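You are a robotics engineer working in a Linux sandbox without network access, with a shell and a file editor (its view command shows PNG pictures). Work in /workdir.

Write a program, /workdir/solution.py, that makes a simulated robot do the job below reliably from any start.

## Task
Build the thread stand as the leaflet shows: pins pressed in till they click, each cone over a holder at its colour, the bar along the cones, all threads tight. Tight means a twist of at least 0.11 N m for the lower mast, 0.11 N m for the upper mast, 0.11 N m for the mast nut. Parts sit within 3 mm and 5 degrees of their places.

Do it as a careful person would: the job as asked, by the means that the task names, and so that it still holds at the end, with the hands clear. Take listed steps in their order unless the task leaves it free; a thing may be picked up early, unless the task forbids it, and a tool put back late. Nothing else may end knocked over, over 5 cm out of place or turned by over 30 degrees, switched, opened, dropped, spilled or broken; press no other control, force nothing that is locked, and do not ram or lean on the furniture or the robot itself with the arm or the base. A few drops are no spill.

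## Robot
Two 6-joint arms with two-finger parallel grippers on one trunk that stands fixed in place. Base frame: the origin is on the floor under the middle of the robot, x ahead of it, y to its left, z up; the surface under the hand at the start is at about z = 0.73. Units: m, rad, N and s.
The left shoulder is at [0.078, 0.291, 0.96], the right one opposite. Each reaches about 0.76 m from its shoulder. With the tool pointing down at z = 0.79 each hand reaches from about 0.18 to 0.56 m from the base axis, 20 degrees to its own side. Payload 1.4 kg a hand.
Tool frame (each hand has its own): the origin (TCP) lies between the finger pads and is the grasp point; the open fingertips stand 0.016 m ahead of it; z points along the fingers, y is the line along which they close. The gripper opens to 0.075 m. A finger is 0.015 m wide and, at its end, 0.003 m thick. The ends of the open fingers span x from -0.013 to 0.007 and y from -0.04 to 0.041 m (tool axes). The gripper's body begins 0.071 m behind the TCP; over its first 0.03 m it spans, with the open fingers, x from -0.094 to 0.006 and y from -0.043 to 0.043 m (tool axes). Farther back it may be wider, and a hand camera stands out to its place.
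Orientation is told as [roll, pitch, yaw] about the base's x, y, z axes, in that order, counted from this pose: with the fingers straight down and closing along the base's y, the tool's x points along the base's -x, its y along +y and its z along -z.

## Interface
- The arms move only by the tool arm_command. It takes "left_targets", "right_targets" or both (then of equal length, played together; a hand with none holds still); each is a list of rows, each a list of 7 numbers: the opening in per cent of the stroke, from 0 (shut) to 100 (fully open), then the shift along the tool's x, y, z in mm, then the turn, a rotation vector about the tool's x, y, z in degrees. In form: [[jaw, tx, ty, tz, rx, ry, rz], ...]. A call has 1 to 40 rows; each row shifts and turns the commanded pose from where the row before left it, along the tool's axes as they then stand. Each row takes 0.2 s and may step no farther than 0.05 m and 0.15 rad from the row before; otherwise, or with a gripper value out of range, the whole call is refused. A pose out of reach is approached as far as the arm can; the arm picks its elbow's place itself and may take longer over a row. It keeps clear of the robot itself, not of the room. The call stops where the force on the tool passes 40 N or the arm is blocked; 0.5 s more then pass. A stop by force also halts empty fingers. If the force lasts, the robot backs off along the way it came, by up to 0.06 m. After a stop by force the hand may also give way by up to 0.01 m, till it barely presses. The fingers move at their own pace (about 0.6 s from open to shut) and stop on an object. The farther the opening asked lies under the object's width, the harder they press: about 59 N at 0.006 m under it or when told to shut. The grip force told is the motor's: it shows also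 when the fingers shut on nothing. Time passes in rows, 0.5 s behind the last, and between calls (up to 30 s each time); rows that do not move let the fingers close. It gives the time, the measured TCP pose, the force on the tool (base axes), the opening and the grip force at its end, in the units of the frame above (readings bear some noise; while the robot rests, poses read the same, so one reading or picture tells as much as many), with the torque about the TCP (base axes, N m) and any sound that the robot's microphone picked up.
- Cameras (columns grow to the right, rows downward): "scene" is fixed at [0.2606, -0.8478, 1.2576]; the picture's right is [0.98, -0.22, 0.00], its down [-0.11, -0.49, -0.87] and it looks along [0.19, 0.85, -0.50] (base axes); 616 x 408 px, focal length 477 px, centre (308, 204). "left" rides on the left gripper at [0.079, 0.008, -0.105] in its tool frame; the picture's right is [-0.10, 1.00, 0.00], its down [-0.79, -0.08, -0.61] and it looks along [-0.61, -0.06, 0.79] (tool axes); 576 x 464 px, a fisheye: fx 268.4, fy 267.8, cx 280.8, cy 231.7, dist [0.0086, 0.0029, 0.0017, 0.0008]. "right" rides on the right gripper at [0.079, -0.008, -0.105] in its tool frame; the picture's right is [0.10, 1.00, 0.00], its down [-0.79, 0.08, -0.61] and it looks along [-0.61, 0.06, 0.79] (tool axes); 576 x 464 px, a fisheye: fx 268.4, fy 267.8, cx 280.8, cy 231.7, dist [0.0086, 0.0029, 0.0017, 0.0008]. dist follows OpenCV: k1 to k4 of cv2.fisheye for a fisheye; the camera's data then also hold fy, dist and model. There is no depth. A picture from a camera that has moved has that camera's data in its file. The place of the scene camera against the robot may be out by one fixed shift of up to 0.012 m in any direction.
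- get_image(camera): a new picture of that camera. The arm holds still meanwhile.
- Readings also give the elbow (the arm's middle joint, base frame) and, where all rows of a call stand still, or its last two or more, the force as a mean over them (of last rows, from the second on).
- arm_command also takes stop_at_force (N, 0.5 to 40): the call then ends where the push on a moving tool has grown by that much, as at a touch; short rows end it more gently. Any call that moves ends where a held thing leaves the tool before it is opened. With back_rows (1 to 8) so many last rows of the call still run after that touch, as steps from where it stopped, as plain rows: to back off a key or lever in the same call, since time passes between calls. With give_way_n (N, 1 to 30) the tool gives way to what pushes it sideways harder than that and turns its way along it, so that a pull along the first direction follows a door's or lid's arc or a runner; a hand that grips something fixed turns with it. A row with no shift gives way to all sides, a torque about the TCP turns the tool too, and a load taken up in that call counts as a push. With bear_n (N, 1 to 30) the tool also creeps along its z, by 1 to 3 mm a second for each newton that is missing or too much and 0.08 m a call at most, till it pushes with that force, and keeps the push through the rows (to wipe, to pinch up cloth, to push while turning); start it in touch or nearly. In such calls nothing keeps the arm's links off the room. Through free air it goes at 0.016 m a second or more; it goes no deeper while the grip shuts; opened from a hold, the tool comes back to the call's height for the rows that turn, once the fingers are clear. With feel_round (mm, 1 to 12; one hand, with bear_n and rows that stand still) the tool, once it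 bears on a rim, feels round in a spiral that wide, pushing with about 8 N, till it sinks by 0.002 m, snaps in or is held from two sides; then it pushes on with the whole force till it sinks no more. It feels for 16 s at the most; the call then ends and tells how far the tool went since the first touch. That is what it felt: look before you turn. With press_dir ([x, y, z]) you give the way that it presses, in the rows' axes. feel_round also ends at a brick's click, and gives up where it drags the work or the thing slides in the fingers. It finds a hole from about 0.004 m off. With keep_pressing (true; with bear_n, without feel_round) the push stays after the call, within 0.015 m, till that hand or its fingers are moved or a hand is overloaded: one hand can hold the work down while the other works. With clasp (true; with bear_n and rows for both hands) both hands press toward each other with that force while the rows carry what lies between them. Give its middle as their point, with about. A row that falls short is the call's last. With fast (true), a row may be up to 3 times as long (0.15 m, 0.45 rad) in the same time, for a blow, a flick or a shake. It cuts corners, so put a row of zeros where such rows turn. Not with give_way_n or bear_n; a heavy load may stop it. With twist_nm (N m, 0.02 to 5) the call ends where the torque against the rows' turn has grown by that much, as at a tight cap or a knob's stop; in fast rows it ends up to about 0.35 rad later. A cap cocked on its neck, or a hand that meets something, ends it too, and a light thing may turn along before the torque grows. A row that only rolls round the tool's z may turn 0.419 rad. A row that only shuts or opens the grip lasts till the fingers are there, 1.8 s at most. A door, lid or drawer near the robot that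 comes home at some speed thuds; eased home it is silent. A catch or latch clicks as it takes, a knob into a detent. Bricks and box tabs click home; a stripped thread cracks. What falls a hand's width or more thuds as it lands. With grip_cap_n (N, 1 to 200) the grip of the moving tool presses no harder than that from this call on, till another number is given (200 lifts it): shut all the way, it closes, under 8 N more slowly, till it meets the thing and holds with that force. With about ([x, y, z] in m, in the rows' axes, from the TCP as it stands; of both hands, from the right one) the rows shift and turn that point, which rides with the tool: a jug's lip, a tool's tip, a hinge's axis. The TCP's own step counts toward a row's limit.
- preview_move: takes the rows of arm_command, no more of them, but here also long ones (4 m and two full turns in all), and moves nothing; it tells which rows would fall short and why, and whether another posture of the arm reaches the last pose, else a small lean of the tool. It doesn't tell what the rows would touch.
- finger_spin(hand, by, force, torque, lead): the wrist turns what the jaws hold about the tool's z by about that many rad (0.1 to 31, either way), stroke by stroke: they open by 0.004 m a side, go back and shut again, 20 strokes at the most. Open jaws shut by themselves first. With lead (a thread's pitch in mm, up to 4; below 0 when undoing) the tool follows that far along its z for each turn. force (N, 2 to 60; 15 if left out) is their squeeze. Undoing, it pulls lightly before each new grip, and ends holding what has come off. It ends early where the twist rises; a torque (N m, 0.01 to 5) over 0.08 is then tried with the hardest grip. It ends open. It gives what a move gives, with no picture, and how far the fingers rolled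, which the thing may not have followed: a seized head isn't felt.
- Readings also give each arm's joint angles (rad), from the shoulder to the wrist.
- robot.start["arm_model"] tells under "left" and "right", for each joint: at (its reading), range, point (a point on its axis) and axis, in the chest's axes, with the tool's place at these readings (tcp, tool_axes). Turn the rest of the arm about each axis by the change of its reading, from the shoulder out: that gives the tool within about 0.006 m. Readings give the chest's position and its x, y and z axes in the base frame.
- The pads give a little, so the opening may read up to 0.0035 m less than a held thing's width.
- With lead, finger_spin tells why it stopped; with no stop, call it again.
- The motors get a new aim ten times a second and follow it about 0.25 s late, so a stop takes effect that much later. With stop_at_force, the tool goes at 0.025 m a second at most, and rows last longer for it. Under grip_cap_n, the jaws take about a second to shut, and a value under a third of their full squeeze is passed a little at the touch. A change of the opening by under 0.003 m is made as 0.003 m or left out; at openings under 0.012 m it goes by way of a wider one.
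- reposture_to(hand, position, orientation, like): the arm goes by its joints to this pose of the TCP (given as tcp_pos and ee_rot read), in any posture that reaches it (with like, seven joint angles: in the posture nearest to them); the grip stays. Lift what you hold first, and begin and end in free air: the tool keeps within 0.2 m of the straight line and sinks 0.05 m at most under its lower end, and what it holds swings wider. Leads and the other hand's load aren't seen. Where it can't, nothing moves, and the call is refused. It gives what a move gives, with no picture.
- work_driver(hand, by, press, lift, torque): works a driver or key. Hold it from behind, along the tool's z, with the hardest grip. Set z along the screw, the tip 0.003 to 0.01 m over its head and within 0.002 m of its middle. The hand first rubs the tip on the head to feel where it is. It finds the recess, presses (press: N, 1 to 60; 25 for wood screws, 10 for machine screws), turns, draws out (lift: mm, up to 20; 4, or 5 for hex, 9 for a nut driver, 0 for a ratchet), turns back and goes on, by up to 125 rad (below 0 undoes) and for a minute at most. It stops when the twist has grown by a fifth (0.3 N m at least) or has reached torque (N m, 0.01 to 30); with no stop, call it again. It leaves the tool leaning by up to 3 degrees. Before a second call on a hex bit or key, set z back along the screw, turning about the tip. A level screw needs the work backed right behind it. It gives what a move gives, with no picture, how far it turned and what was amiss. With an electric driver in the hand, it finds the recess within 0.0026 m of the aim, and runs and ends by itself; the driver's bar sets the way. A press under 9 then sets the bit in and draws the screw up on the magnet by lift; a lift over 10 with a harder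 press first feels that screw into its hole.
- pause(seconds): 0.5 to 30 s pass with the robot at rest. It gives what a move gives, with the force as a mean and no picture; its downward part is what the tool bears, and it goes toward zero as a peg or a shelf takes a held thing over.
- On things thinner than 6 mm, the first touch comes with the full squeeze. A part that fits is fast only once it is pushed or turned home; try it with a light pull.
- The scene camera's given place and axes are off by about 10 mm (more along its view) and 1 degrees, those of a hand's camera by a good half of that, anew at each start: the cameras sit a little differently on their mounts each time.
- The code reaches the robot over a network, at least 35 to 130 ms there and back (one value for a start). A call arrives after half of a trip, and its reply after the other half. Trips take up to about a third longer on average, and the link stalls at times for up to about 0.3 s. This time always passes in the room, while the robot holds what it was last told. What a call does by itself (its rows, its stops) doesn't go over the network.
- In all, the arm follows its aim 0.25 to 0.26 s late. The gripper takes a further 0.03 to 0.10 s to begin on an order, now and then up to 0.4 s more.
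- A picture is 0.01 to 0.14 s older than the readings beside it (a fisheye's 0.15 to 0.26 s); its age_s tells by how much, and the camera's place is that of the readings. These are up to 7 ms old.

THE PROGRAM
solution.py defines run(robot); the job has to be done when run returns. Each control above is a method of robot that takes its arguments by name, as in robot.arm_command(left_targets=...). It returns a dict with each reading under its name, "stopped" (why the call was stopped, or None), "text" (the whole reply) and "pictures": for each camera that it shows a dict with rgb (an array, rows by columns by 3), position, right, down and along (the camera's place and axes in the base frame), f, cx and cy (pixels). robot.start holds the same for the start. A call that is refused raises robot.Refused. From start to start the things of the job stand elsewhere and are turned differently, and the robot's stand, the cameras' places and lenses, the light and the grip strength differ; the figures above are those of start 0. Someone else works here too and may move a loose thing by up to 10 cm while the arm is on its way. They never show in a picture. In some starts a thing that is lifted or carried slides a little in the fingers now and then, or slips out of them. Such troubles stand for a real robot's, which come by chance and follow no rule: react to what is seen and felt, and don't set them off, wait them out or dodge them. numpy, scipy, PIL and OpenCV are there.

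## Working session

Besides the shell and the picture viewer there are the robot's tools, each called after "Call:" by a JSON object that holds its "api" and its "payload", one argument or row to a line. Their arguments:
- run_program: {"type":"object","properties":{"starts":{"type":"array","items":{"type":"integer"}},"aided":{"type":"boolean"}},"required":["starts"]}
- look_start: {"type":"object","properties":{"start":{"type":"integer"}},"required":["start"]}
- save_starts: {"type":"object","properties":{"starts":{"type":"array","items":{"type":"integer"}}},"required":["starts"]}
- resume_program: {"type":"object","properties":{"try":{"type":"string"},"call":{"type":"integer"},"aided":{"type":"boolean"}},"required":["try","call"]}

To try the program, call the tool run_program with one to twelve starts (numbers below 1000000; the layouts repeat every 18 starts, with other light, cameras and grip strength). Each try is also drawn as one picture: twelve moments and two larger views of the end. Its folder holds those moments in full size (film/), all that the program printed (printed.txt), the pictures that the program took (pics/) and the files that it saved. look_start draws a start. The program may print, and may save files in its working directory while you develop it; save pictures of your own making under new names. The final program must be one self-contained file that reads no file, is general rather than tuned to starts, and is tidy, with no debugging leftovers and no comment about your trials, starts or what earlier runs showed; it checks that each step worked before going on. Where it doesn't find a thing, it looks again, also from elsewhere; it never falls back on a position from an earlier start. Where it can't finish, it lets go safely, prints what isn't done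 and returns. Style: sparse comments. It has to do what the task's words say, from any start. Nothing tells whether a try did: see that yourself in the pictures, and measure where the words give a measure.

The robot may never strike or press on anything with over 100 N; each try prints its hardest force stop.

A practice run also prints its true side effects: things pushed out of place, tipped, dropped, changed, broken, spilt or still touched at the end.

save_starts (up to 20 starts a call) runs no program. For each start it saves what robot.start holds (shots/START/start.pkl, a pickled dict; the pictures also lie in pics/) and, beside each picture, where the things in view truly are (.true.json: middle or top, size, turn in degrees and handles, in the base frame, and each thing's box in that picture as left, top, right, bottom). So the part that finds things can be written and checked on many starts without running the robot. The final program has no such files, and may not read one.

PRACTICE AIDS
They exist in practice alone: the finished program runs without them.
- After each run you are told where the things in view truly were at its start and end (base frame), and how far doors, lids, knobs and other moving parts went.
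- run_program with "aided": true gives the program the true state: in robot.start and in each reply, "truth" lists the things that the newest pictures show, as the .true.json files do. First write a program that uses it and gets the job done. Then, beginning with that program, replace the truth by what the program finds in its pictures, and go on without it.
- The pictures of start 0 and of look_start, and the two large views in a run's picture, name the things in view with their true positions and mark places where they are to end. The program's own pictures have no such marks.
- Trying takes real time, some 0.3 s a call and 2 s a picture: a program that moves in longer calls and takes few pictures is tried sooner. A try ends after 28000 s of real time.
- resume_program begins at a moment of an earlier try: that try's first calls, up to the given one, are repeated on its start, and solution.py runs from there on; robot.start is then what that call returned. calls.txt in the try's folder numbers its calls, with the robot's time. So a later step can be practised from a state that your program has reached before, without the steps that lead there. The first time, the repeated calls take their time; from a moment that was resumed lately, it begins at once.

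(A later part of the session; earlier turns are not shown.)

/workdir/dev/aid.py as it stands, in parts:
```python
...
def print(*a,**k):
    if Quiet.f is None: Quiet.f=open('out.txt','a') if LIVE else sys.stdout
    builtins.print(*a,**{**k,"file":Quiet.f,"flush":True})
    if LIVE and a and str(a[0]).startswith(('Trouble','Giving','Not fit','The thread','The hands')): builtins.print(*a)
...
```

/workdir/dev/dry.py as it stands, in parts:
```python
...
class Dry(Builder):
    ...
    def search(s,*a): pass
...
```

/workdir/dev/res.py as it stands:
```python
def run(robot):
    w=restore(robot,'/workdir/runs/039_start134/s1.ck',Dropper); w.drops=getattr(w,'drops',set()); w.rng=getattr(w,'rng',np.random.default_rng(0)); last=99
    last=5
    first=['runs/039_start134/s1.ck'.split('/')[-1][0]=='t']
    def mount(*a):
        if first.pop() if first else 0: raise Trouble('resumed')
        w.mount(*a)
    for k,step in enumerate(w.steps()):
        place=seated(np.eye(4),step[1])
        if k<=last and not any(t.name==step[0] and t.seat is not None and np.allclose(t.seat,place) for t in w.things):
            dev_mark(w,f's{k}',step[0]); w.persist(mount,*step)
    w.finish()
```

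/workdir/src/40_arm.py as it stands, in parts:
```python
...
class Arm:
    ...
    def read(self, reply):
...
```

```bash
cd /workdir; cat dev/aid.py; cat dev/e22.py; cat dev/res.sh; cat dev/rep.py; ls runs | tail -20
```

```text
import pickle, os, time, sys
np.set_printoptions(precision=2,suppress=True,linewidth=200)
MM=np.r_[[1e3]*3,[1/DEG]*3]
class Proxy:
    """counts calls, keeps the truth"""
    def __init__(s,robot,n=0): s.r=robot; s.n=n; s.start=robot.start; s.Refused=robot.Refused; s.truth=robot.start.get('truth',[]); s.last=None; s.known={}
    def __getattr__(s,k):
        f=getattr(s.r,k)
        def g(**kw):
            s.n+=1; d=f(**kw); s.last=d
            with open('log.txt','a') as fh: fh.write(f"#{s.n} {k} "+str({a:(b if not a.endswith('targets') else len(b)) for a,b in kw.items()})+' '+(extra(d['text']) if k!='get_image' else '')+'\n')
            if (d.get('stopped') and 'torque grew' not in d['text']) or 'out of reach' in d['text']: print('#',s.n,extra(d['text'])[:260])
            if d.get('pictures'):
                s.truth=d.get('truth',[]); names={t['name'] for t in s.truth}
                s.known.update({(t['name'],tuple(t['centre'])):t for t in s.truth})
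            if 'heard' in d['text'] and 'snap' not in d['text']: print('#',s.n,extra(d['text'])[:260])
            return d
        return g
def extra(text):
    keep=[l for l in text.split('\n') if not l.startswith(('left_','right_','chest','clock','left joints','right joints','stops so far'))]
    return ' | '.join(keep)
SH={'spool pin':PIN,'lower mast':LOWER,'upper mast':UPPER,'cone holder':HOLDER,'thread guide bar':BAR}
def truth_things(start):
    import json
    out=[]
    for t in start:
        n=t['name']; sh=CONE if 'thread cone' in n else Base() if 'base' in n else SH.get(n)
        if sh is None: continue
        out.append(Thing(n,sh,flat(*t['centre'][:2],t['yaw']*DEG,t['foot_top_z'][0])))
    return out
def aided_world(w,layout=None):
    w.things=truth_things(layout or w.robot.start['truth'])
    w.base=[t for t in w.things if 'base' in t.name][0]; w.base.shape.order=COLOURS
    P=np.array([t.p for t in w.things if t.shape is PIN]); d=P[P[:,1].argmax()]-P[P[:,1].argmin()]
    w.things.append(Thing('pin rack',PIN_RACK,flat(*P.mean(0)[:2],math.atan2(d[1],d[0]))))
    P=np.array([t.p for t in w.things if t.shape in(LOWER,UPPER)]); d=P[1]-P[0]
    w.things.append(Thing('mast rack',MAST_RACK,flat(*P.mean(0)[:2],math.atan2(d[1],d[0]))))
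    w.things.append(Thing('leaflet',Block(.1,.3,0,.22),flat(w.base.p[0]+.22,w.base.p[1]+.02)))
def regauge(w,B0):
    G=w.base.T@inv(B0); w.gauge=G
    for t in w.things:
        if t is not w.base: t.T=G@t.T
def overlay(view,items,name,scale=3,crop=None):
    im=cv2.resize(np.clip(view.img*1.3,0,255).astype(np.uint8)[...,::-1],None,fx=scale,fy=scale,interpolation=cv2.INTER_CUBIC)
    for k,s in enumerate(items):
        for u,v in s.uv: cv2.circle(im,(int((u+.5)*scale),int((v+.5)*scale)),1,[(0,255,0),(0,0,255),(255,0,255),(0,255,255)][k%4],-1)
    if crop is not None:
        u,v=view.project(np.array(crop)); u=int(np.clip(u*scale,288,im.shape[1]-288)); v=int(np.clip(v*scale,232,im.shape[0]-232)); im=im[v-232:v+232,u-288:u+288]
    cv2.imwrite(name,im)
def checkpoint(w,name):
    r=w.robot; w.robot=None
    for a in w.arms: a.robot=None
    ims=[]
    class P(pickle.Pickler):
        def persistent_id(s,o):
            if isinstance(o,(Lathe,Tinted)):
                for k,v in globals().items():
                    if v is o: return 'G'+k
            if isinstance(o,np.ndarray) and o.size>100000 and o.dtype!=np.uint8: return 'N'
            if isinstance(o,type) and o.__name__ in globals() and globals()[o.__name__] is o and o.__module__==Thing.__module__: return 'G'+o.__name__
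    with open(name+'.ck','wb') as f: P(f).dump((w.__dict__,r.n))
    w.robot=r
    for a in w.arms: a.robot=r
    print('checkpoint',name,'call',r.n,'real %.0f cpu %.0f'%(time.time()-T00,time.process_time()))
def restore(robot,path,cls):
    class U(pickle.Unpickler):
        def persistent_load(s,i): return None if i=='N' else globals()[i[1:]]
    d,n=U(open(path,'rb')).load(); w=cls.__new__(cls); w.__dict__.update(d); w.robot=Proxy(robot,n)
    for a in w.arms:
        a.robot=w.robot
        if not hasattr(a,'bias'): a.bias,a.friction,a.adrift=np.zeros(6),FRICTION,True
    for v in [s.view for s in w.sightings]+w.earlier: revive(v)
    return w
def true_of(w,name,near):
    L=[t for t in w.robot.truth if t['name']==name]
    if not L: return None
    return min(L,key=lambda t:norm(np.array(t['centre'])-near))
def st(a,tag): print(tag,'#',a.robot.n,a.T[:3,3]*1e3,'F',a.force,'w %.1f %.0f'%(a.width*1e3,a.squeeze),extra(a.text)[:200] if not a.stopped else '')

T00=time.time(); OVER=True
def fmt(x):
    if isinstance(x,(float,np.floating)): return '%.2f'%x
    return str(x)
def dev_note(w,*a): print('  #%d'%w.robot.n,*map(fmt,a))
def dev_fit(w,tag,thing,view,fit):
    tr=[t for t in w.robot.truth if t['name']==thing.name]
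    tr=min(tr,key=lambda t:norm(np.array(t['centre'])-thing.p)) if tr else None
    print('  #%d'%w.robot.n,tag,thing.name,untwist(inv(thing.T)@fit.T)*MM,'score %.2f n %d share %.2f'%(fit.score,fit.count,fit.share),tr and (tr['centre'][:2],tr['foot_top_z'][0],tr['yaw'],tr['tilt']) or '')
    if OVER:
        os.makedirs('o',exist_ok=True); overlay(view,fit.sights(fit.T),'o/%03d_%s.jpg'%(w.robot.n,tag.split()[0]),2)
def hull_of(things):
    P=np.vstack([tf(t.T,t.shape.balls[:,:3])[:,:2] for t in things]); return cv2.convexHull(P.astype(np.float32))
def dev_steps(w,first=0,last=99):
    for k,step in enumerate(w.steps()):
        if first<=k<=last:
            dev_mark(w,f's{k}',step[0]); w.persist(w.mount,*step)
def dev_mark(w,name,*a):
    print('\nMARK',name,*a,'t=%.0f'%(w.robot.last or {}).get('clock',0),end=' ')
    S=w.sightings
    if name[0]=='s': w.sightings=[]
    checkpoint(w,name); w.sightings=S
def dev_trouble(w):
    import traceback
    print('   at',' < '.join('%s:%d'%(f.name,f.lineno) for f in traceback.extract_tb(sys.exc_info()[2])[::-1]),'#',w.robot.n)
    w.robot.get_image(camera='scene')
    print('   truth',[(t['name'],t['centre'],t['tilt']) for t in w.robot.truth if t['tilt']>2])
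    S=w.sightings; w.sightings=[] if w.ground is not None else S; checkpoint(w,'t%d'%w.robot.n); w.sightings=S
def revive(v):
    rows, cols = np.indices(v.rgb.shape[:2])
    v.inside = np.hypot(cols - v.c[0], rows - v.c[1]) < 280
    v.inside[:3] = v.inside[-3:] = v.inside[:, :3] = v.inside[:, -3:] = False
    gain = 170 / max(np.percentile(v.rgb[v.inside], 90), 30)
    v.img = cv2.GaussianBlur(v.rgb.astype(np.float32) * np.float32(gain), (0, 0), 0.6); v.slopes={}; v.tinted=None
def dump(obj,name):
    class P(pickle.Pickler):
        def persistent_id(s,o):
            if isinstance(o,(Lathe,Tinted)):
                for k,v in globals().items():
                    if v is o: return 'G'+k
            if isinstance(o,Proxy) or isinstance(o,np.ndarray) and o.size>100000 and o.dtype!=np.uint8: return 'N'
            if isinstance(o,type) and o.__name__ in globals() and globals()[o.__name__] is o and o.__module__==Thing.__module__: return 'G'+o.__name__
    with open(name,'wb') as f: P(f).dump(obj)
def undump(path):
    class U(pickle.Unpickler):
        def persistent_load(s,i): return None if i=='N' else globals()[i[1:]]
    return U(open(path,'rb')).load()
def dev_found(w,thing,score):
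    tr=[t for t in getattr(w.robot,'known',{}).values() if t['name']==thing.name]
    e=min([norm(np.array(t['centre'][:2])-thing.p[:2]) for t in tr]+[9.999])
    print('   ',thing.name[:9],'%.2f'%score,thing.p*1e3//1,'%.0f'%(e*1e3),end=';')
import builtins
class Quiet:
    """keeps the tool's reply short: everything goes to log.out"""
    f=None
def print(*a,**k):
    if Quiet.f is None: Quiet.f=open('out.txt','a') if LIVE else sys.stdout
    builtins.print(*a,**{**k,"file":Quiet.f,"flush":True})
    if LIVE and a and str(a[0]).startswith(('Trouble','Giving','Not fit','The thread','The hands')): builtins.print(*a)
LIVE=sys.argv[0].endswith(('solution.py','robot_link.py'))

def dev_lag(a,path,commands,way,ran,learn):
    load=a.cal.terms(a.q,0)[[1,2,3],[6,7,8]]
    with open('lag.pk','ab') as f: pickle.dump(dict(n=a.robot.n,arm=a.name,q0=path[0],goal=path[-1],q=a.q,cmd=commands[-1],way=way,ran=ran,learn=learn,load=load,held=a.held and a.held.name,lag=np.array([a.bias+a.friction,a.bias-a.friction]),F=a.force,rows=len(commands),by=sys._getframe(2).f_code.co_name,p=a.T[:3,3]),f)
class Dropper(Builder):
    def offer(w,arm,seat):
        k=w.steps().index(w.pending)
        if k in w.drops:
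            w.drops.remove(k); thing=arm.held; goal=seated(w.base.T,seat); rise=hover(thing.shape,seat)
            h=w.placing(arm,thing,arm.grip,goal,rise)[1]
            if h is not None:
                q=arm.solve(hand_pose(arm.grip,goal[:3,3]+rise*UP,h)); w.rest(w.other(arm),q)
                path=arm.steps(w.room(arm).route(q),.025); poses=arm.rows_to(arm.lead(path)[0]); n=min(int(w.rng.integers(4,11)),len(poses)-4)
                arm.held=None; poses=poses[:n+3]; o=min(HOLDS[thing.shape].across+.012,.075)
                arm.play(poses,[0.]*n+[o]*(len(poses)-n)); w.robot.pause(seconds=1); arm.set_jaw(0)
                print('DROP',thing.name,'row',n,'of',len(path),'hand',arm.T[:3,3]); raise Slip(thing)
        return super().offer(arm,seat)
def start_no(): return int(os.getcwd().split('start')[-1])
def run(robot):
    w=Dropper(Proxy(robot)); s=start_no(); w.rng=np.random.default_rng(s)
    w.drops={0,4,7,11,14} if s%2 else {1,5,8,12,15}
    print('Not fitted',w.build())
#!/bin/bash
# res.sh checkpoint [python lines run before going on]: builds a solution that goes on from a checkpoint
cd /workdir; cat > dev/res.py <<EOF
def run(robot):
    w=restore(robot,'/workdir/$1',Dropper); w.drops=getattr(w,'drops',set()); w.rng=getattr(w,'rng',np.random.default_rng(0)); last=99
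    $2
    first=['$1'.split('/')[-1][0]=='t']
    def mount(*a):
        if first.pop() if first else 0: raise Trouble('resumed')
        w.mount(*a)
    for k,step in enumerate(w.steps()):
        place=seated(np.eye(4),step[1])
        if k<=last and not any(t.name==step[0] and t.seat is not None and np.allclose(t.seat,place) for t in w.things):
            dev_mark(w,f's{k}',step[0]); w.persist(mount,*step)
    w.finish()
EOF
python3 dev/build.py aid.py e22.py res.py
"""short report of runs: python3 dev/rep.py 036"""
import sys,glob,re,collections
for d in sorted(sum((glob.glob(f'/workdir/runs/{a}*') for a in sys.argv[1:]),[])):
    L=open(d+'/out.txt').read().split('\n'); stage='-'; pecks=collections.OrderedDict(); out=[]; low=[]; left=[]; turns=[]; press=[]
    for l in L:
        if l.startswith('MARK'): stage=l.split()[1]
        if ' peck ' in l: pecks[stage]=pecks.get(stage,0)+1
        if l.startswith(('Trouble','Giving','Not fit','The hands')) or l.startswith('# '): out.append(stage+' '+l[:170])
        m=re.search(r"missing (\[.*\])",l)
        if m and m.group(1)!='[]': out.append(stage+' missing '+m.group(1)[:100])
        m=re.search(r"#(\d+) (sight|held|left|side|again) .*?([a-z]+) \[[^\]]*\] score ([\d.]+)",l)
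        if m and float(m.group(4))<(.36 if m.group(2)!='held' else .3): low.append('%s:%s-%s%s'%(m.group(1),m.group(2),m.group(3),m.group(4)[1:]))
        m=re.search(r"stroke ([-\d.]+) ([\d.]+) False",l)
        if m: turns.append(stage+':'+m.group(2))
        m=re.search(r" press (\d+)",l)
        if m and int(m.group(1))>14: press.append(stage+':'+m.group(1))
    print(d.split('/')[-1],'pecks',{k:v for k,v in pecks.items() if v>1},'aside',sum(' aside ' in l for l in L),'stops',*turns,'press',*press)
    if low: print('   low',*low)
    for o in out[:14]: print('   ',o)
037_start129
037_start130
037_start131
038_start132
038_start138
038_start141
038_start142
039_start134
039_start143
040_start134
041_start127
042_start127
043_start127
044_start152
044_start153
044_start154
044_start155
045_start152
046_start152
047_start152
```

```bash
cd /workdir; grep -n "peck\|press\|Trouble\|MARK\|DROP\|held\|side\|again\|passed\|gripped\|truth" runs/044_start152/out.txt | cut -c1-230 | sed -n 1,110p
```

```text
13:MARK bearings t=0 checkpoint bearings call 64 real 77 cpu 22
15:  #64 aside cone holder 1.61 1 (array([0.5 , 0.23, 0.73]), 0.0, 'left')
17:  #70 gripped 39.70 54.60 [-0.17  0.54  0.67  0.01  0.09 -0.22]
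18:  #73 held -2.7 0.5 cone holder [-0.07 -0.08  0.6   0.02 -0.07  0.  ] score 0.58 n 69 share 0.79 ([0.51, 0.219], 0.762, 121.0, 0)
20:  #78 aside mast nut 1.45 1 (array([0.6 , 0.15, 0.73]), 0.0, 'left')
22:  #83 gripped 26.70 55.10 [ 0.56 -0.7   0.31  0.1   0.45  0.4 ]
23:  #86 held -1.0 2.1 mast nut [ 0.37 -0.02  1.84  0.    0.16 -0.  ] score 0.41 n 28 share 0.51 
26:  #96 gripped 16.70 54.80 [-1.01  0.62 -1.45  0.04  0.05  0.21]
27:  #99 held -2.7 0.4 thread guide bar [-0.02  0.1   0.41  0.01  0.    0.03] score 0.79 n 115 share 0.72 ([0.326, -0.038], 0.75, -70.0, 1)
44:MARK drawn t=0 checkpoint drawn call 125 real 141 cpu 29
56:MARK s0 spool pin t=0 checkpoint s0 call 165 real 188 cpu 43
59:  #172 gripped 6.50 55.10 [-0.82  0.5  -0.04 -0.13 -0.16 -0.19]
60:  #175 held -0.9 -2.4 spool pin [-0.34  0.14 -0.39  0.01  0.09 -0.  ] score 0.86 n 35 share 0.53 ([0.52, -0.179], 0.771, -14.0, 1)
62:  #180 peck 0 [0. 0.] [-1.12 -0.54] -5.54 4.80
63:  #181 press 9 [-2.5  -2.25  8.95] [1.3 1.1 7.4]
64:  #182 press 12 [-3.54 -2.53  6.79] [ 0.4  0.3 13.5]
65:  #183 press 14 [-4.97 -2.79  5.14] [-2.4  0.5 14.6]
66:  #184 press 16 [-5.3  -3.02  1.  ] [ 0.   0.1 16.2]
69:MARK s1 spool pin t=0 checkpoint s1 call 187 real 206 cpu 44
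72:  #193 gripped 6.50 55.10 [ 0.14 -0.45 -0.52 -0.19 -0.05 -0.06]
74:DROP spool pin row 8 of 30 hand [0.54 0.23 0.94]
75:Trouble: the spool pin slipped out of the fingers.
77:   truth [('spool pin', [0.479, 0.31, 0.734], 90)]
111:  #245 gripped 5.90 54.80 [-0.57  0.74 -0.12  0.03 -0.24 -0.35]
113:  #249 passed spool pin [-0.99  3.35 -1.05  0.11 -0.94 -0.12] score 0.85 n 65 share 0.93 ([0.432, 0.052], 0.862, 105.0, 72)
114:  #252 gripped 6.50 55.10 [-0.33  0.28 -0.66  0.58 -0.77 -0.19]
115:  #257 held -6.4 -13.5 spool pin [ 0.15  0.12 -0.04  0.02 -0.1  -0.  ] score 0.86 n 31 share 0.44 ([0.485, -0.11], 0.777, 30.0, 1)
116:  #260 side spool pin [-1.   -0.67  0.41 -0.04 -2.44 -0.18] score 0.90 n 30 share 0.43 ([0.485, -0.11], 0.777, 30.0, 1)
117:  #260 again spool pin [ 1.36  0.19 -1.17  0.04 -2.48  0.  ] score 0.82 n 32 share 0.46 ([0.485, -0.11], 0.777, 30.0, 1)
119:  #268 peck 0 [0. 0.] [-0.44 -0.24] -4.01 3.60
120:  #269 press 9 [-0.97 -1.12 13.83] [ 1.5 -0.5  9.8]
121:  #270 press 12 [-1.2  -1.44 13.25] [-1.6  0.  12.5]
122:  #271 press 14 [-1.49 -1.53 12.76] [-1.3  0.5 14.7]
123:  #272 press 16 [-1.57 -1.56 12.16] [ 2.5  1.3 17.3]
124:  #273 press 18 [-1.69 -2.11 11.68] [ 0.1  0.8 17.8]
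125:  #274 press 21 [-2.35 -2.9  10.92] [ 0.2  0.  21.8]
126:  #275 press 24 [-4.76 -3.81  9.2 ] [-0.8 -0.4 22.5]
127:Trouble: a pin doesn't click in.
128:   at press_in:2415 < mount:2492 < persist:2592 # 275
129:   truth [('spool pin', [0.487, -0.108, 0.789], 3)]
163:  #323 gripped 6.20 55.40 [ 0.02 -0.31 -0.92  0.33 -0.06  0.03]
165:  #327 passed spool pin [-0.73 -0.71 -1.23  0.14 -0.2  -0.15] score 0.76 n 65 share 0.93 ([0.37, -0.032], 0.986, 90.0, 92)
166:  #332 gripped 6.70 54.80 [-0.17 -0.41  0.54  0.06  1.12 -0.01]
167:  #337 held -0.3 -7.0 spool pin [ 0.05  0.05  0.   -0.01  0.   -0.  ] score 0.36 n 33 share 0.50 ([0.49, -0.108], 0.784, -146.0, 180)
168:  #340 side spool pin [-0.6  -0.27  4.32 -0.04  0.15  0.02] score 0.98 n 27 share 0.39 ([0.491, -0.108], 0.784, -146.0, 180)
169:  #340 again spool pin [-0.3   0.01  4.7  -0.01  0.16 -0.  ] score 0.57 n 29 share 0.44 ([0.491, -0.108], 0.784, -146.0, 180)
171:  #348 peck 0 [0. 0.] [-1.76  0.7 ] -6.59 2.90
172:  #349 press 9 [-1.62  2.2   4.29] [ 4.9 -5.7  9.2]
173:  #350 press 12 [-3.    3.33 -1.12] [ 0.8 -1.1 11.4]
176:MARK s2 spool pin t=0 checkpoint s2 call 353 real 455 cpu 138
179:  #359 gripped 6.70 55.20 [-1.08 -0.39 -0.19  0.15 -0.22  0.15]
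180:  #362 held -6.4 -1.8 spool pin [ 0.29 -0.04  0.46  0.01 -0.07  0.  ] score 0.72 n 33 share 0.47 ([0.433, 0.014], 0.775, -25.0, 0)
182:  #371 peck 0 [0. 0.] [-0.29 -0.07] -5.79 4.70
183:  #372 press 9 [-0.71  0.48  9.34] [-2.7  1.8  6.3]
184:  #373 press 12 [-0.8   0.64  7.44] [ 2.1 -0.9 12. ]
185:  #374 press 14 [-1.26  0.99  3.28] [ 1.8 -1.6 13.2]
188:MARK s3 spool pin t=0 checkpoint s3 call 377 real 473 cpu 139
191:  #383 gripped 6.50 54.90 [-0.79  0.42 -0.3   0.07 -0.06  0.36]
192:  #386 held -4.7 -3.5 spool pin [-0.46  0.04 -0.76  0.    0.11 -0.  ] score 0.77 n 33 share 0.47 ([0.395, 0.087], 0.775, -11.0, 3)
194:  #395 peck 0 [0. 0.] [0.11 0.7 ] -3.43 5.60
195:  #396 press 9 [ 0.47  0.57 15.07] [-1.1 -1.2  7.9]
196:  #397 press 12 [-0.02  0.27 14.17] [ 1.6 -2.6 13.1]
197:  #398 press 14 [-0.18  0.21 13.66] [ 1.5 -0.5 14.6]
198:  #399 press 16 [-0.48  0.41 13.06] [ 2.1 -1.6 15.5]
199:  #400 press 18 [-0.86  0.99 12.58] [ 1.2 -1.9 18.2]
200:  #401 press 21 [-2.38  1.37 11.55] [-0.4  1.4 19.6]
201:  #402 press 24 [-4.57  2.8   9.46] [ 0.  -1.6 22.2]
202:Trouble: a pin doesn't click in.
203:   at press_in:2415 < mount:2492 < persist:2592 # 402
204:   truth [('spool pin', [0.487, -0.106, 0.777], 180), ('spool pin', [0.398, 0.084, 0.789], 5)]
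239:  #450 gripped 6.20 55.10 [ 0.55  0.59 -0.86  0.18  0.32 -0.17]
241:  #454 passed spool pin [ 0.22 -1.03 -0.02 -0.02  0.18 -0.2 ] score 0.59 n 55 share 0.79 ([0.462, -0.125], 0.857, -135.0, 54)
242:  #457 gripped 6.50 54.90 [-0.61  0.3   0.04 -0.04 -0.17 -0.03]
243:  #462 held -4.7 -7.0 spool pin [ 0.22  0.13  0.23  0.02 -0.06 -0.  ] score 0.79 n 31 share 0.44 ([0.4, 0.084], 0.78, 5.0, 1)
244:  #465 side spool pin [ 0.1  -0.33  1.67 -0.05  0.24  0.02] score 0.50 n 27 share 0.39 ([0.4, 0.084], 0.779, 5.0, 1)
245:  #465 again spool pin [-0.2   0.12  1.34  0.02  0.26 -0.  ] score 0.83 n 29 share 0.41 ([0.4, 0.084], 0.779, 5.0, 1)
247:  #473 peck 0 [0. 0.] [ 0.46 -0.27] -5.08 2.10
248:  #474 press 9 [ 0.11 -0.67  8.39] [-1.2 -1.9  9.5]
249:  #475 press 12 [-0.21 -1.05  6.61] [ 0.3  1.3 12.1]
250:  #476 press 14 [-0.31 -1.83  2.05] [-1.3 -0.2 14.1]
253:MARK s4 lower mast t=0 checkpoint s4 call 479 real 604 cpu 185
256:  #486 gripped 16.70 54.70 [ 0.9  -0.13 -0.36  0.13  0.56 -0.16]
257:  #489 held -2.9 0.4 lower mast [ 0.38  0.21  0.57  0.04 -0.18  0.  ] score 0.80 n 69 share 0.64 ([0.459, -0.045], 0.791, -56.0, 1)
259:  #495 peck 0 [0. 0.] [-1.06  0.03] -4.35 0.80
267:MARK s5 upper mast t=0 checkpoint s5 call 538 real 675 cpu 187
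270:  #546 gripped 16.70 55.00 [ 0.73 -0.27 -0.12  0.72 -0.38  0.11]
272:DROP upper mast row 5 of 23 hand [0.58 0.21 0.97]
273:Trouble: the upper mast slipped out of the fingers.
275:   truth [('spool pin', [0.487, -0.106, 0.777], 180), ('upper mast', [0.658, 0.229, 0.746], 102)]
300:  #596 gripped 16.70 54.90 [ 0.81  0.42 -0.03 -0.08 -0.24 -0.14]
302:# 598 stopped in row 5 (left hand): the held thing left the tool; the commanded pose is now the measured one
303:Trouble: the upper mast slipped out of the fingers.
305:   truth [('spool pin', [0.487, -0.106, 0.777], 180), ('upper mast', [0.676, 0.092, 0.739], 90)]
409:Trouble: the upper mast isn't in sight.
411:   truth [('spool pin', [0.487, -0.106, 0.777], 180), ('upper mast', [0.676, 0.092, 0.739], 90)]
516:Trouble: the upper mast isn't in sight.
518:   truth [('upper mast', [0.676, 0.092, 0.739], 90)]
545:  #822 gripped 16.70 54.70 [ 0.52 -0.03  0.04 -0.07 -0.41  0.02]
547:  #826 passed upper mast [ 0.62 -0.64  0.22  0.1  -1.13 -0.07] score 0.71 n 88 share 0.79 ([0.467, -0.123], 0.88, -155.0, 73)
548:  #830 gripped 16.70 54.60 [-0.8  -0.77  0.62 -0.45  0.02 -0.42]
549:  #835 held -3.6 -0.8 upper mast [-0.91 -0.    0.3  -0.06  0.33 -0.  ] score 0.76 n 58 share 0.52 ([0.461, -0.05], 0.902, -76.0, 3)
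550:  #838 side upper mast [-1.79  0.11  0.16  0.    1.96  0.02] score 0.94 n 40 share 0.36 ([0.461, -0.05], 0.902, -76.0, 3)
551:  #838 again upper mast [-2.14  0.02  0.08 -0.03  1.96  0.  ] score 0.73 n 58 share 0.52 ([0.461, -0.05], 0.902, -76.0, 3)
553:  #847 peck 0 [0. 0.] [ 2.74 -2.43] -0.58 3.60
554:  #854 peck 1 [-0.5  0. ] [-2.94 -0.55] -6.91 1.40
564:MARK s6 cone holder t=0 checkpoint s6 call 917 real 1239 cpu 438
567:  #924 gripped 40.50 54.30 [ 0.21  0.37 -0.06  0.2  -0.33  0.22]
568:  #927 held -2.9 1.1 cone holder [ 0.35 -0.02  1.1  -0.03 -0.03  0.  ] score 0.62 n 69 share 0.80 ([0.525, -0.177], 0.835, -52.0, 1)
570:  #935 peck 0 [0. 0.] [-1.59 -0.37] -4.15 0.80
574:MARK s7 cone holder t=0 checkpoint s7 call 941 real 1256 cpu 441
```

```bash
cd /workdir; cat > dev/t41.py <<'EOF'
import glob,re,collections,numpy as np
np.set_printoptions(precision=1,suppress=True,linewidth=220)
D=collections.defaultdict(list)
for d in sorted(glob.glob('runs/0[2-9]*')):
    import os
    f=d+'/out.txt' if os.path.exists(d+'/out.txt') else d+'/printed.txt'
    L=open(f).read().split('\n'); name=None
    for i,l in enumerate(L):
        if l.startswith('MARK s'): name=re.sub(r'(red|blue|black|brown) ','',re.search(r'MARK s\d+ (.*?) ?t=',l).group(1))
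        m=re.search(r'peck (\d+) \[(.*?)\] \[(.*?)\] (\S+) (\S+)',l)
        if m:
            nxt=L[i+1]; h=float(m.group(4))
            if ' press ' in nxt:
                P=[]
                for k in L[i+1:]:
                    mm=re.search(r' press (\d+) \[(.*?)\]',k)
                    if not mm: break
                    P.append((int(mm.group(1)),float(mm.group(2).split()[2])))
                ok='Trouble' not in k
                D['pin '+('ok' if ok else 'false')].append((h,P[0][1]-19,P[-1][0],P[-1][1]-19,P[-2][1]-19 if len(P)>1 else 0))
            elif 'on thread' in nxt: D[name+' ok'].append((h,float(nxt.split()[-1])))
            elif ' down ' in nxt: D[name+' ok'].append((h,float(re.search(r'\[(.*?)\]',nxt).group(1).split()[2])))
            elif h>-3: D[str(name)+' miss'].append((h,))
for k,v in sorted(D.items()):
    v=np.array(v); print(k,len(v))
    for c in v.T: print('    ',np.percentile(c,[0,5,25,50,75,95,100]))
print(collections.Counter(np.array(D['pin ok'])[:,2]))
print(np.array(D['pin false']))
EOF
python3 dev/t41.py
```

```text
Traceback (most recent call last):
  File "/workdir/dev/t41.py", line 20, in <module>
    D['pin '+('ok' if ok else 'false')].append((h,P[0][1]-19,P[-1][0],P[-1][1]-19,P[-2][1]-19 if len(P)>1 else 0))
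                                                  ~^^^
IndexError: list index out of range
```

```bash
cd /workdir; sed -i "s/                ok='Trouble' not in k/                if not P: continue\n                ok='Trouble' not in k/" dev/t41.py; python3 dev/t41.py
```

```text
Traceback (most recent call last):
  File "/workdir/dev/t41.py", line 22, in <module>
    elif 'on thread' in nxt: D[name+' ok'].append((h,float(nxt.split()[-1])))
                               ~~~~^~~~~~
TypeError: unsupported operand type(s) for +: 'NoneType' and 'str'
```

```bash
cd /workdir; sed -i "s/name=None/name='?'/" dev/t41.py; python3 dev/t41.py
```

```text
? miss 3
     [-1.9 -1.9 -1.9 -1.8 -0.7  0.2  0.4]
? ok 15
     [-11.4  -8.4  -5.2  -4.9  -3.8  -3.2  -3.2]
     [1.3 1.7 2.4 3.5 5.3 6.3 6.4]
cone holder miss 6
     [-1.1 -1.  -0.9 -0.9 -0.7 -0.1  0.1]
cone holder ok 61
     [-7.1 -6.6 -5.5 -4.7 -4.  -3.1 -3. ]
     [-1.  -0.6  0.2  0.9  1.4  2.   2.6]
lower mast miss 32
     [-1.4 -1.3 -0.2  1.3 10.  15.2 15.6]
lower mast ok 17
     [-6.4 -5.9 -4.8 -4.  -3.5 -3.1 -3. ]
     [2.2 2.5 2.9 3.1 3.7 4.2 4.8]
mast nut miss 6
     [-2.6 -2.3 -1.5 -1.1 -0.7 -0.2 -0. ]
mast nut ok 10
     [-6.1 -5.9 -5.3 -4.1 -3.6 -3.2 -3.2]
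     [ 5.1  5.2  6.2  6.7  7.6  9.2 10.3]
pin false 13
     [-8.4 -8.2 -6.2 -4.  -3.3 -3.1 -3.1]
     [-10.2 -10.2  -9.7  -7.4  -6.9  -4.7  -3.9]
     [24. 24. 24. 24. 24. 24. 24.]
     [-14.  -13.8 -13.4 -10.9 -10.6  -9.7  -9.5]
     [-12.3 -12.2 -12.   -9.3  -9.   -7.8  -7.4]
pin ok 74
     [-6.6 -5.4 -4.5 -3.7 -3.3 -3.  -3. ]
     [-14.7 -10.3  -9.1  -8.3  -7.8  -6.7  -6. ]
     [ 9.  12.  12.5 14.  14.  14.  16. ]
     [-20.1 -17.9 -16.1 -14.8 -14.  -12.5  -9.1]
     [-14.7 -12.8 -11.5 -10.   -9.   -7.8   0. ]
spool pin miss 36
     [-2.6 -2.6 -2.2 -1.6 -0.8 -0.4  0.4]
thread cone ok 47
     [-13.1  -9.4  -7.9  -6.4  -5.6  -4.1  -3.2]
     [-0.6 -0.   0.9  1.8  2.6  3.4  4.8]
thread guide bar miss 11
     [-1.9 -1.7 -1.4 -0.4  0.1  0.3  0.4]
thread guide bar ok 10
     [-7.8 -7.8 -7.6 -5.7 -4.9 -3.4 -3.4]
     [-0.9 -0.8 -0.3 -0.1  0.2  1.1  1.3]
upper mast miss 3
     [-2.4 -2.3 -1.7 -1.  -0.8 -0.6 -0.6]
upper mast ok 15
     [-7.7 -7.1 -6.6 -5.  -4.3 -3.9 -3.9]
     [2.8 2.8 2.9 3.  3.7 4.4 4.7]
Counter({np.float64(14.0): 53, np.float64(12.0): 18, np.float64(16.0): 2, np.float64(9.0): 1})
[[ -7.   -9.5  24.  -13.4 -11.8]
 [ -3.8  -9.7  24.  -13.4 -12. ]
 [ -3.1  -9.4  24.  -12.9 -12.2]
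 [ -8.4 -10.   24.  -13.4 -11.9]
 [ -8.  -10.1  24.  -13.7 -12.3]
 [ -3.1 -10.2  24.  -14.  -12.1]
 [ -4.   -5.2  24.   -9.8  -8.1]
 [ -3.4  -3.9  24.   -9.5  -7.4]
 [ -3.2  -7.2  24.  -10.6  -9.1]
 [ -3.3  -6.9  24.  -10.9  -9.1]
 [ -6.2  -6.8  24.  -10.9  -9.3]
 [ -6.   -7.4  24.  -10.5  -8.9]
 [ -6.   -7.1  24.  -10.7  -9. ]]
```

```bash
cd /workdir; grep -l "doesn't click" runs/*/printed.txt; grep -n "peck\|press\|Trouble\|MARK\|DROP\|held\|side\|again\|passed\|gripped\|truth\|sight" runs/044_start154/out.txt | cut -c1-230 | sed -n 8,75p
```

```text
runs/028_start48/printed.txt
runs/044_start152/printed.txt
runs/044_start154/printed.txt
21:  #80 sight black thread cone [-1.13  1.41 -0.56 -0.    0.03  0.02] score 0.73 n 173 share 1.00 ([0.434, -0.318], 0.73, -62.0, 0)
22:  #83 gripped 47.10 59.80 [ 0.83 -0.23  0.31  0.05  0.4  -0.19]
23:  #86 held -3.7 0.9 black thread cone [ 0.65 -0.07  0.93 -0.03 -0.23 -0.  ] score 0.58 n 144 share 0.82 ([0.478, -0.377], 0.76, -70.0, 0)
24:  #91 sight black thread cone [ 0.1  -0.7   0.77 -0.12 -0.04 -0.  ] score 0.73 n 174 share 1.00 ([0.475, -0.379], 0.73, -71.0, 0)
25:  #91 aside cone holder 1.61 1 (array([0.38, 0.12, 0.73]), 0.0, 'right')
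26:  #93 sight cone holder [-0.78  0.74  0.03  0.05  0.03  0.01] score 0.60 n 87 share 1.00 ([0.336, -0.027], 0.73, 138.0, 0)
27:  #98 gripped 40.70 60.30 [-0.62  0.12  0.1  -0.22 -0.13 -0.08]
28:  #101 held -2.7 1.0 cone holder [-0.31  0.13  1.05 -0.02  0.05 -0.  ] score 0.67 n 72 share 0.83 ([0.389, 0.119], 0.76, 145.0, 0)
29:  #106 sight cone holder [ 2.3   0.25  0.36 -0.   -0.04  0.  ] score 0.63 n 88 share 1.00 ([0.387, 0.122], 0.73, 145.0, 0)
30:  #106 aside mast nut 1.56 1 (array([ 0.33, -0.2 ,  0.73]), 0.0, 'right')
31:  #108 sight mast nut [ 0.58  1.04  0.11 -0.   -0.02  0.01] score 0.62 n 55 share 1.00 
32:  #111 gripped 26.40 60.40 [-0.23 -0.46  0.66 -0.3   0.1  -0.11]
33:  #114 held -2.8 1.7 mast nut [ 0.09 -0.07  1.65  0.    0.13  0.  ] score 0.61 n 34 share 0.62 
34:  #119 sight mast nut [ 0.39 -0.22  0.54 -0.01 -0.06 -0.  ] score 0.60 n 55 share 1.00 
35:Trouble: the thread guide bar has been moved.
37:   truth []
49:  #144 sight thread guide bar [ 1.51  3.25 -0.88  0.06 -0.1  -0.23] score 0.63 n 186 share 0.88 ([0.455, -0.142], 0.73, -92.0, 0)
50:  #150 gripped 16.70 59.80 [-0.29  0.89 -0.   -0.46  0.08 -0.04]
51:  #153 held -3.2 1.3 thread guide bar [-0.36  0.13  1.32  0.01 -0.28 -0.12] score 0.74 n 112 share 0.70 ([0.313, -0.001], 0.755, -91.0, 1)
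52:  #158 sight thread guide bar [ 1.97 -0.07  2.14 -0.02 -0.18  0.07] score 0.68 n 183 share 0.86 ([0.318, -0.005], 0.73, -90.0, 0)
53:  #161 sight cone stand base [-0.14 -2.06 -0.48 -0.16 -0.    0.23] score 0.90 n 267 share 0.84 ([0.611, -0.138], 0.73, -97.0, 0)
62:  #177 sight cone stand base [-0.65  6.53  0.39 -0.1   0.14  4.15] score 0.91 n 273 share 0.86 ([0.537, -0.132], 0.73, -93.0, 0)
63:  #179 sight cone stand base [ 0.9   0.14 -0.21 -0.22  0.1  -0.1 ] score 0.92 n 275 share 0.87 ([0.537, -0.132], 0.73, -93.0, 0)
72:  #194 sight cone stand base [-1.68 10.09  0.66 -0.07  0.12  4.97] score 0.90 n 297 share 0.94 ([0.451, -0.124], 0.73, -88.0, 0)
74:MARK drawn t=0 checkpoint drawn call 194 real 193 cpu 43
86:MARK s0 spool pin t=0 checkpoint s0 call 234 real 241 cpu 57
88:  #236 sight spool pin [ 0.19  3.01 -0.35  0.06  0.    0.03] score 0.54 n 58 share 0.83 ([0.48, 0.115], 0.736, -2.0, 0)
89:  #246 gripped 6.40 59.70 [-0.93  3.19 -0.04  0.43 -0.72 -0.11]
90:  #249 held -7.3 -7.0 spool pin [ 0.33  0.05 -0.11 -0.   -0.14 -0.  ] score 0.93 n 34 share 0.52 ([0.466, -0.265], 0.777, -40.0, 1)
91:  #249 sight cone stand base [ 0.72 -3.23  0.37 -0.08  0.01  0.09] score 0.92 n 240 share 0.76 ([0.451, -0.124], 0.73, -88.0, 0)
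92:  #257 peck 0 [0. 0.] [ 0.06 -0.37] -3.08 3.00
93:  #258 press 9 [-0.46 -0.54 11.78] [-1.5  0.2  6.5]
94:  #259 press 12 [-1.26 -0.51  8.43] [ 2.2 -0.4 10.1]
95:  #260 press 14 [-2.54 -0.93  3.11] [ 0.8  0.2 11.6]
98:MARK s1 spool pin t=0 checkpoint s1 call 263 real 266 cpu 58
100:  #266 sight spool pin [ 1.98  0.64 -0.19  0.02 -0.03  0.02] score 0.53 n 60 share 0.86 ([0.484, 0.248], 0.736, -4.0, 0)
101:  #270 gripped 6.40 60.10 [-0.39 -0.17 -0.19 -0.44  0.09 -0.48]
102:DROP spool pin row 6 of 24 hand [0.54 0.08 0.84]
103:Trouble: the spool pin slipped out of the fingers.
105:   truth [('spool pin', [0.544, 0.085, 0.734], 90)]
139:  #315 sight spool pin [ 0.11 -4.33 -1.57  3.21 -0.09 -0.08] score 0.71 n 66 share 1.00 ([0.544, 0.085], 0.729, 13.0, 90)
140:  #319 gripped 6.60 60.10 [ 1.89 -1.04  1.27  0.06 -0.28  0.26]
142:  #323 passed spool pin [ 0.23  1.6   0.82 -0.3   0.32 -0.05] score 0.73 n 56 share 0.80 ([0.418, 0.086], 0.903, 107.0, 98)
143:  #328 gripped 6.60 60.10 [-0.55 -0.63 -0.73  0.05  0.9   0.87]
144:  #333 held 1.9 -27.3 spool pin [-0.07  0.27  0.13  0.03  0.02 -0.  ] score 0.67 n 32 share 0.46 ([0.458, -0.19], 0.781, 54.0, 180)
145:  #336 side spool pin [-3.44 -0.29  5.49 -0.    1.93 -0.09] score 0.54 n 28 share 0.39 ([0.458, -0.19], 0.781, 54.0, 180)
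146:  #336 again spool pin [-1.83  0.18  5.7   0.02  1.81 -0.  ] score 0.89 n 27 share 0.39 ([0.458, -0.19], 0.781, 54.0, 180)
147:  #336 sight cone stand base [-0.26 -1.81 -0.07 -0.17  0.17  0.1 ] score 0.89 n 356 share 0.98 ([0.451, -0.124], 0.73, -88.0, 0)
148:  #341 peck 0 [0. 0.] [-1.28 -0.4 ] -3.19 0.50
149:  #342 press 9 [-6.28 -2.37 11.8 ] [1.7 0.8 9.3]
150:  #343 press 12 [-6.66 -2.75 11.31] [ 0.4  0.5 12.6]
151:  #344 press 14 [-6.76 -2.13 11.1 ] [ 1.9  1.2 15.3]
152:  #345 press 16 [-7.14 -2.19 10.71] [-1.4 -0.2 16.2]
153:  #346 press 18 [-7.35 -2.21 10.32] [ 0.1 -0.2 19. ]
154:  #347 press 21 [-8.07 -2.54  9.93] [ 1.3  0.2 21.9]
155:  #348 press 24 [-10.13  -3.45   8.38] [-2.  -0.8 24.1]
156:Trouble: a pin doesn't click in.
157:   at press_in:2415 < mount:2492 < persist:2592 # 348
158:   truth [('spool pin', [0.452, -0.191, 0.789], 180)]
178:  #362 held -0.4 -29.1 spool pin [-0.03  0.04 -0.03 -0.   -0.01 -0.  ] score 0.69 n 32 share 0.46 ([0.459, -0.191], 0.782, 53.0, 180)
179:  #365 side spool pin [-3.67 -0.41  5.9  -0.01  1.98 -0.11] score 0.58 n 28 share 0.39 ([0.458, -0.191], 0.782, 53.0, 180)
180:  #365 again spool pin [-1.96 -0.05  5.61 -0.02  1.86 -0.  ] score 0.87 n 27 share 0.39 ([0.458, -0.191], 0.782, 53.0, 180)
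181:  #365 sight cone stand base [ 0.58 -2.32 -0.17 -0.16  0.12 -0.02] score 0.89 n 358 share 0.99 ([0.451, -0.124], 0.73, -88.0, 0)
182:  #372 peck 0 [0. 0.] [-0.86  1.25] -3.28 1.70
183:  #373 press 9 [-4.85 -0.62 12.09] [2.8 1.3 8.4]
184:  #374 press 12 [-5.12 -0.92 11.3 ] [ 4.3  0.1 12.3]
185:  #375 press 14 [-5.46 -0.9  10.91] [ 0.1 -0.2 15.7]
186:  #376 press 16 [-5.86 -1.01 10.51] [-1.  -0.6 16.9]
```

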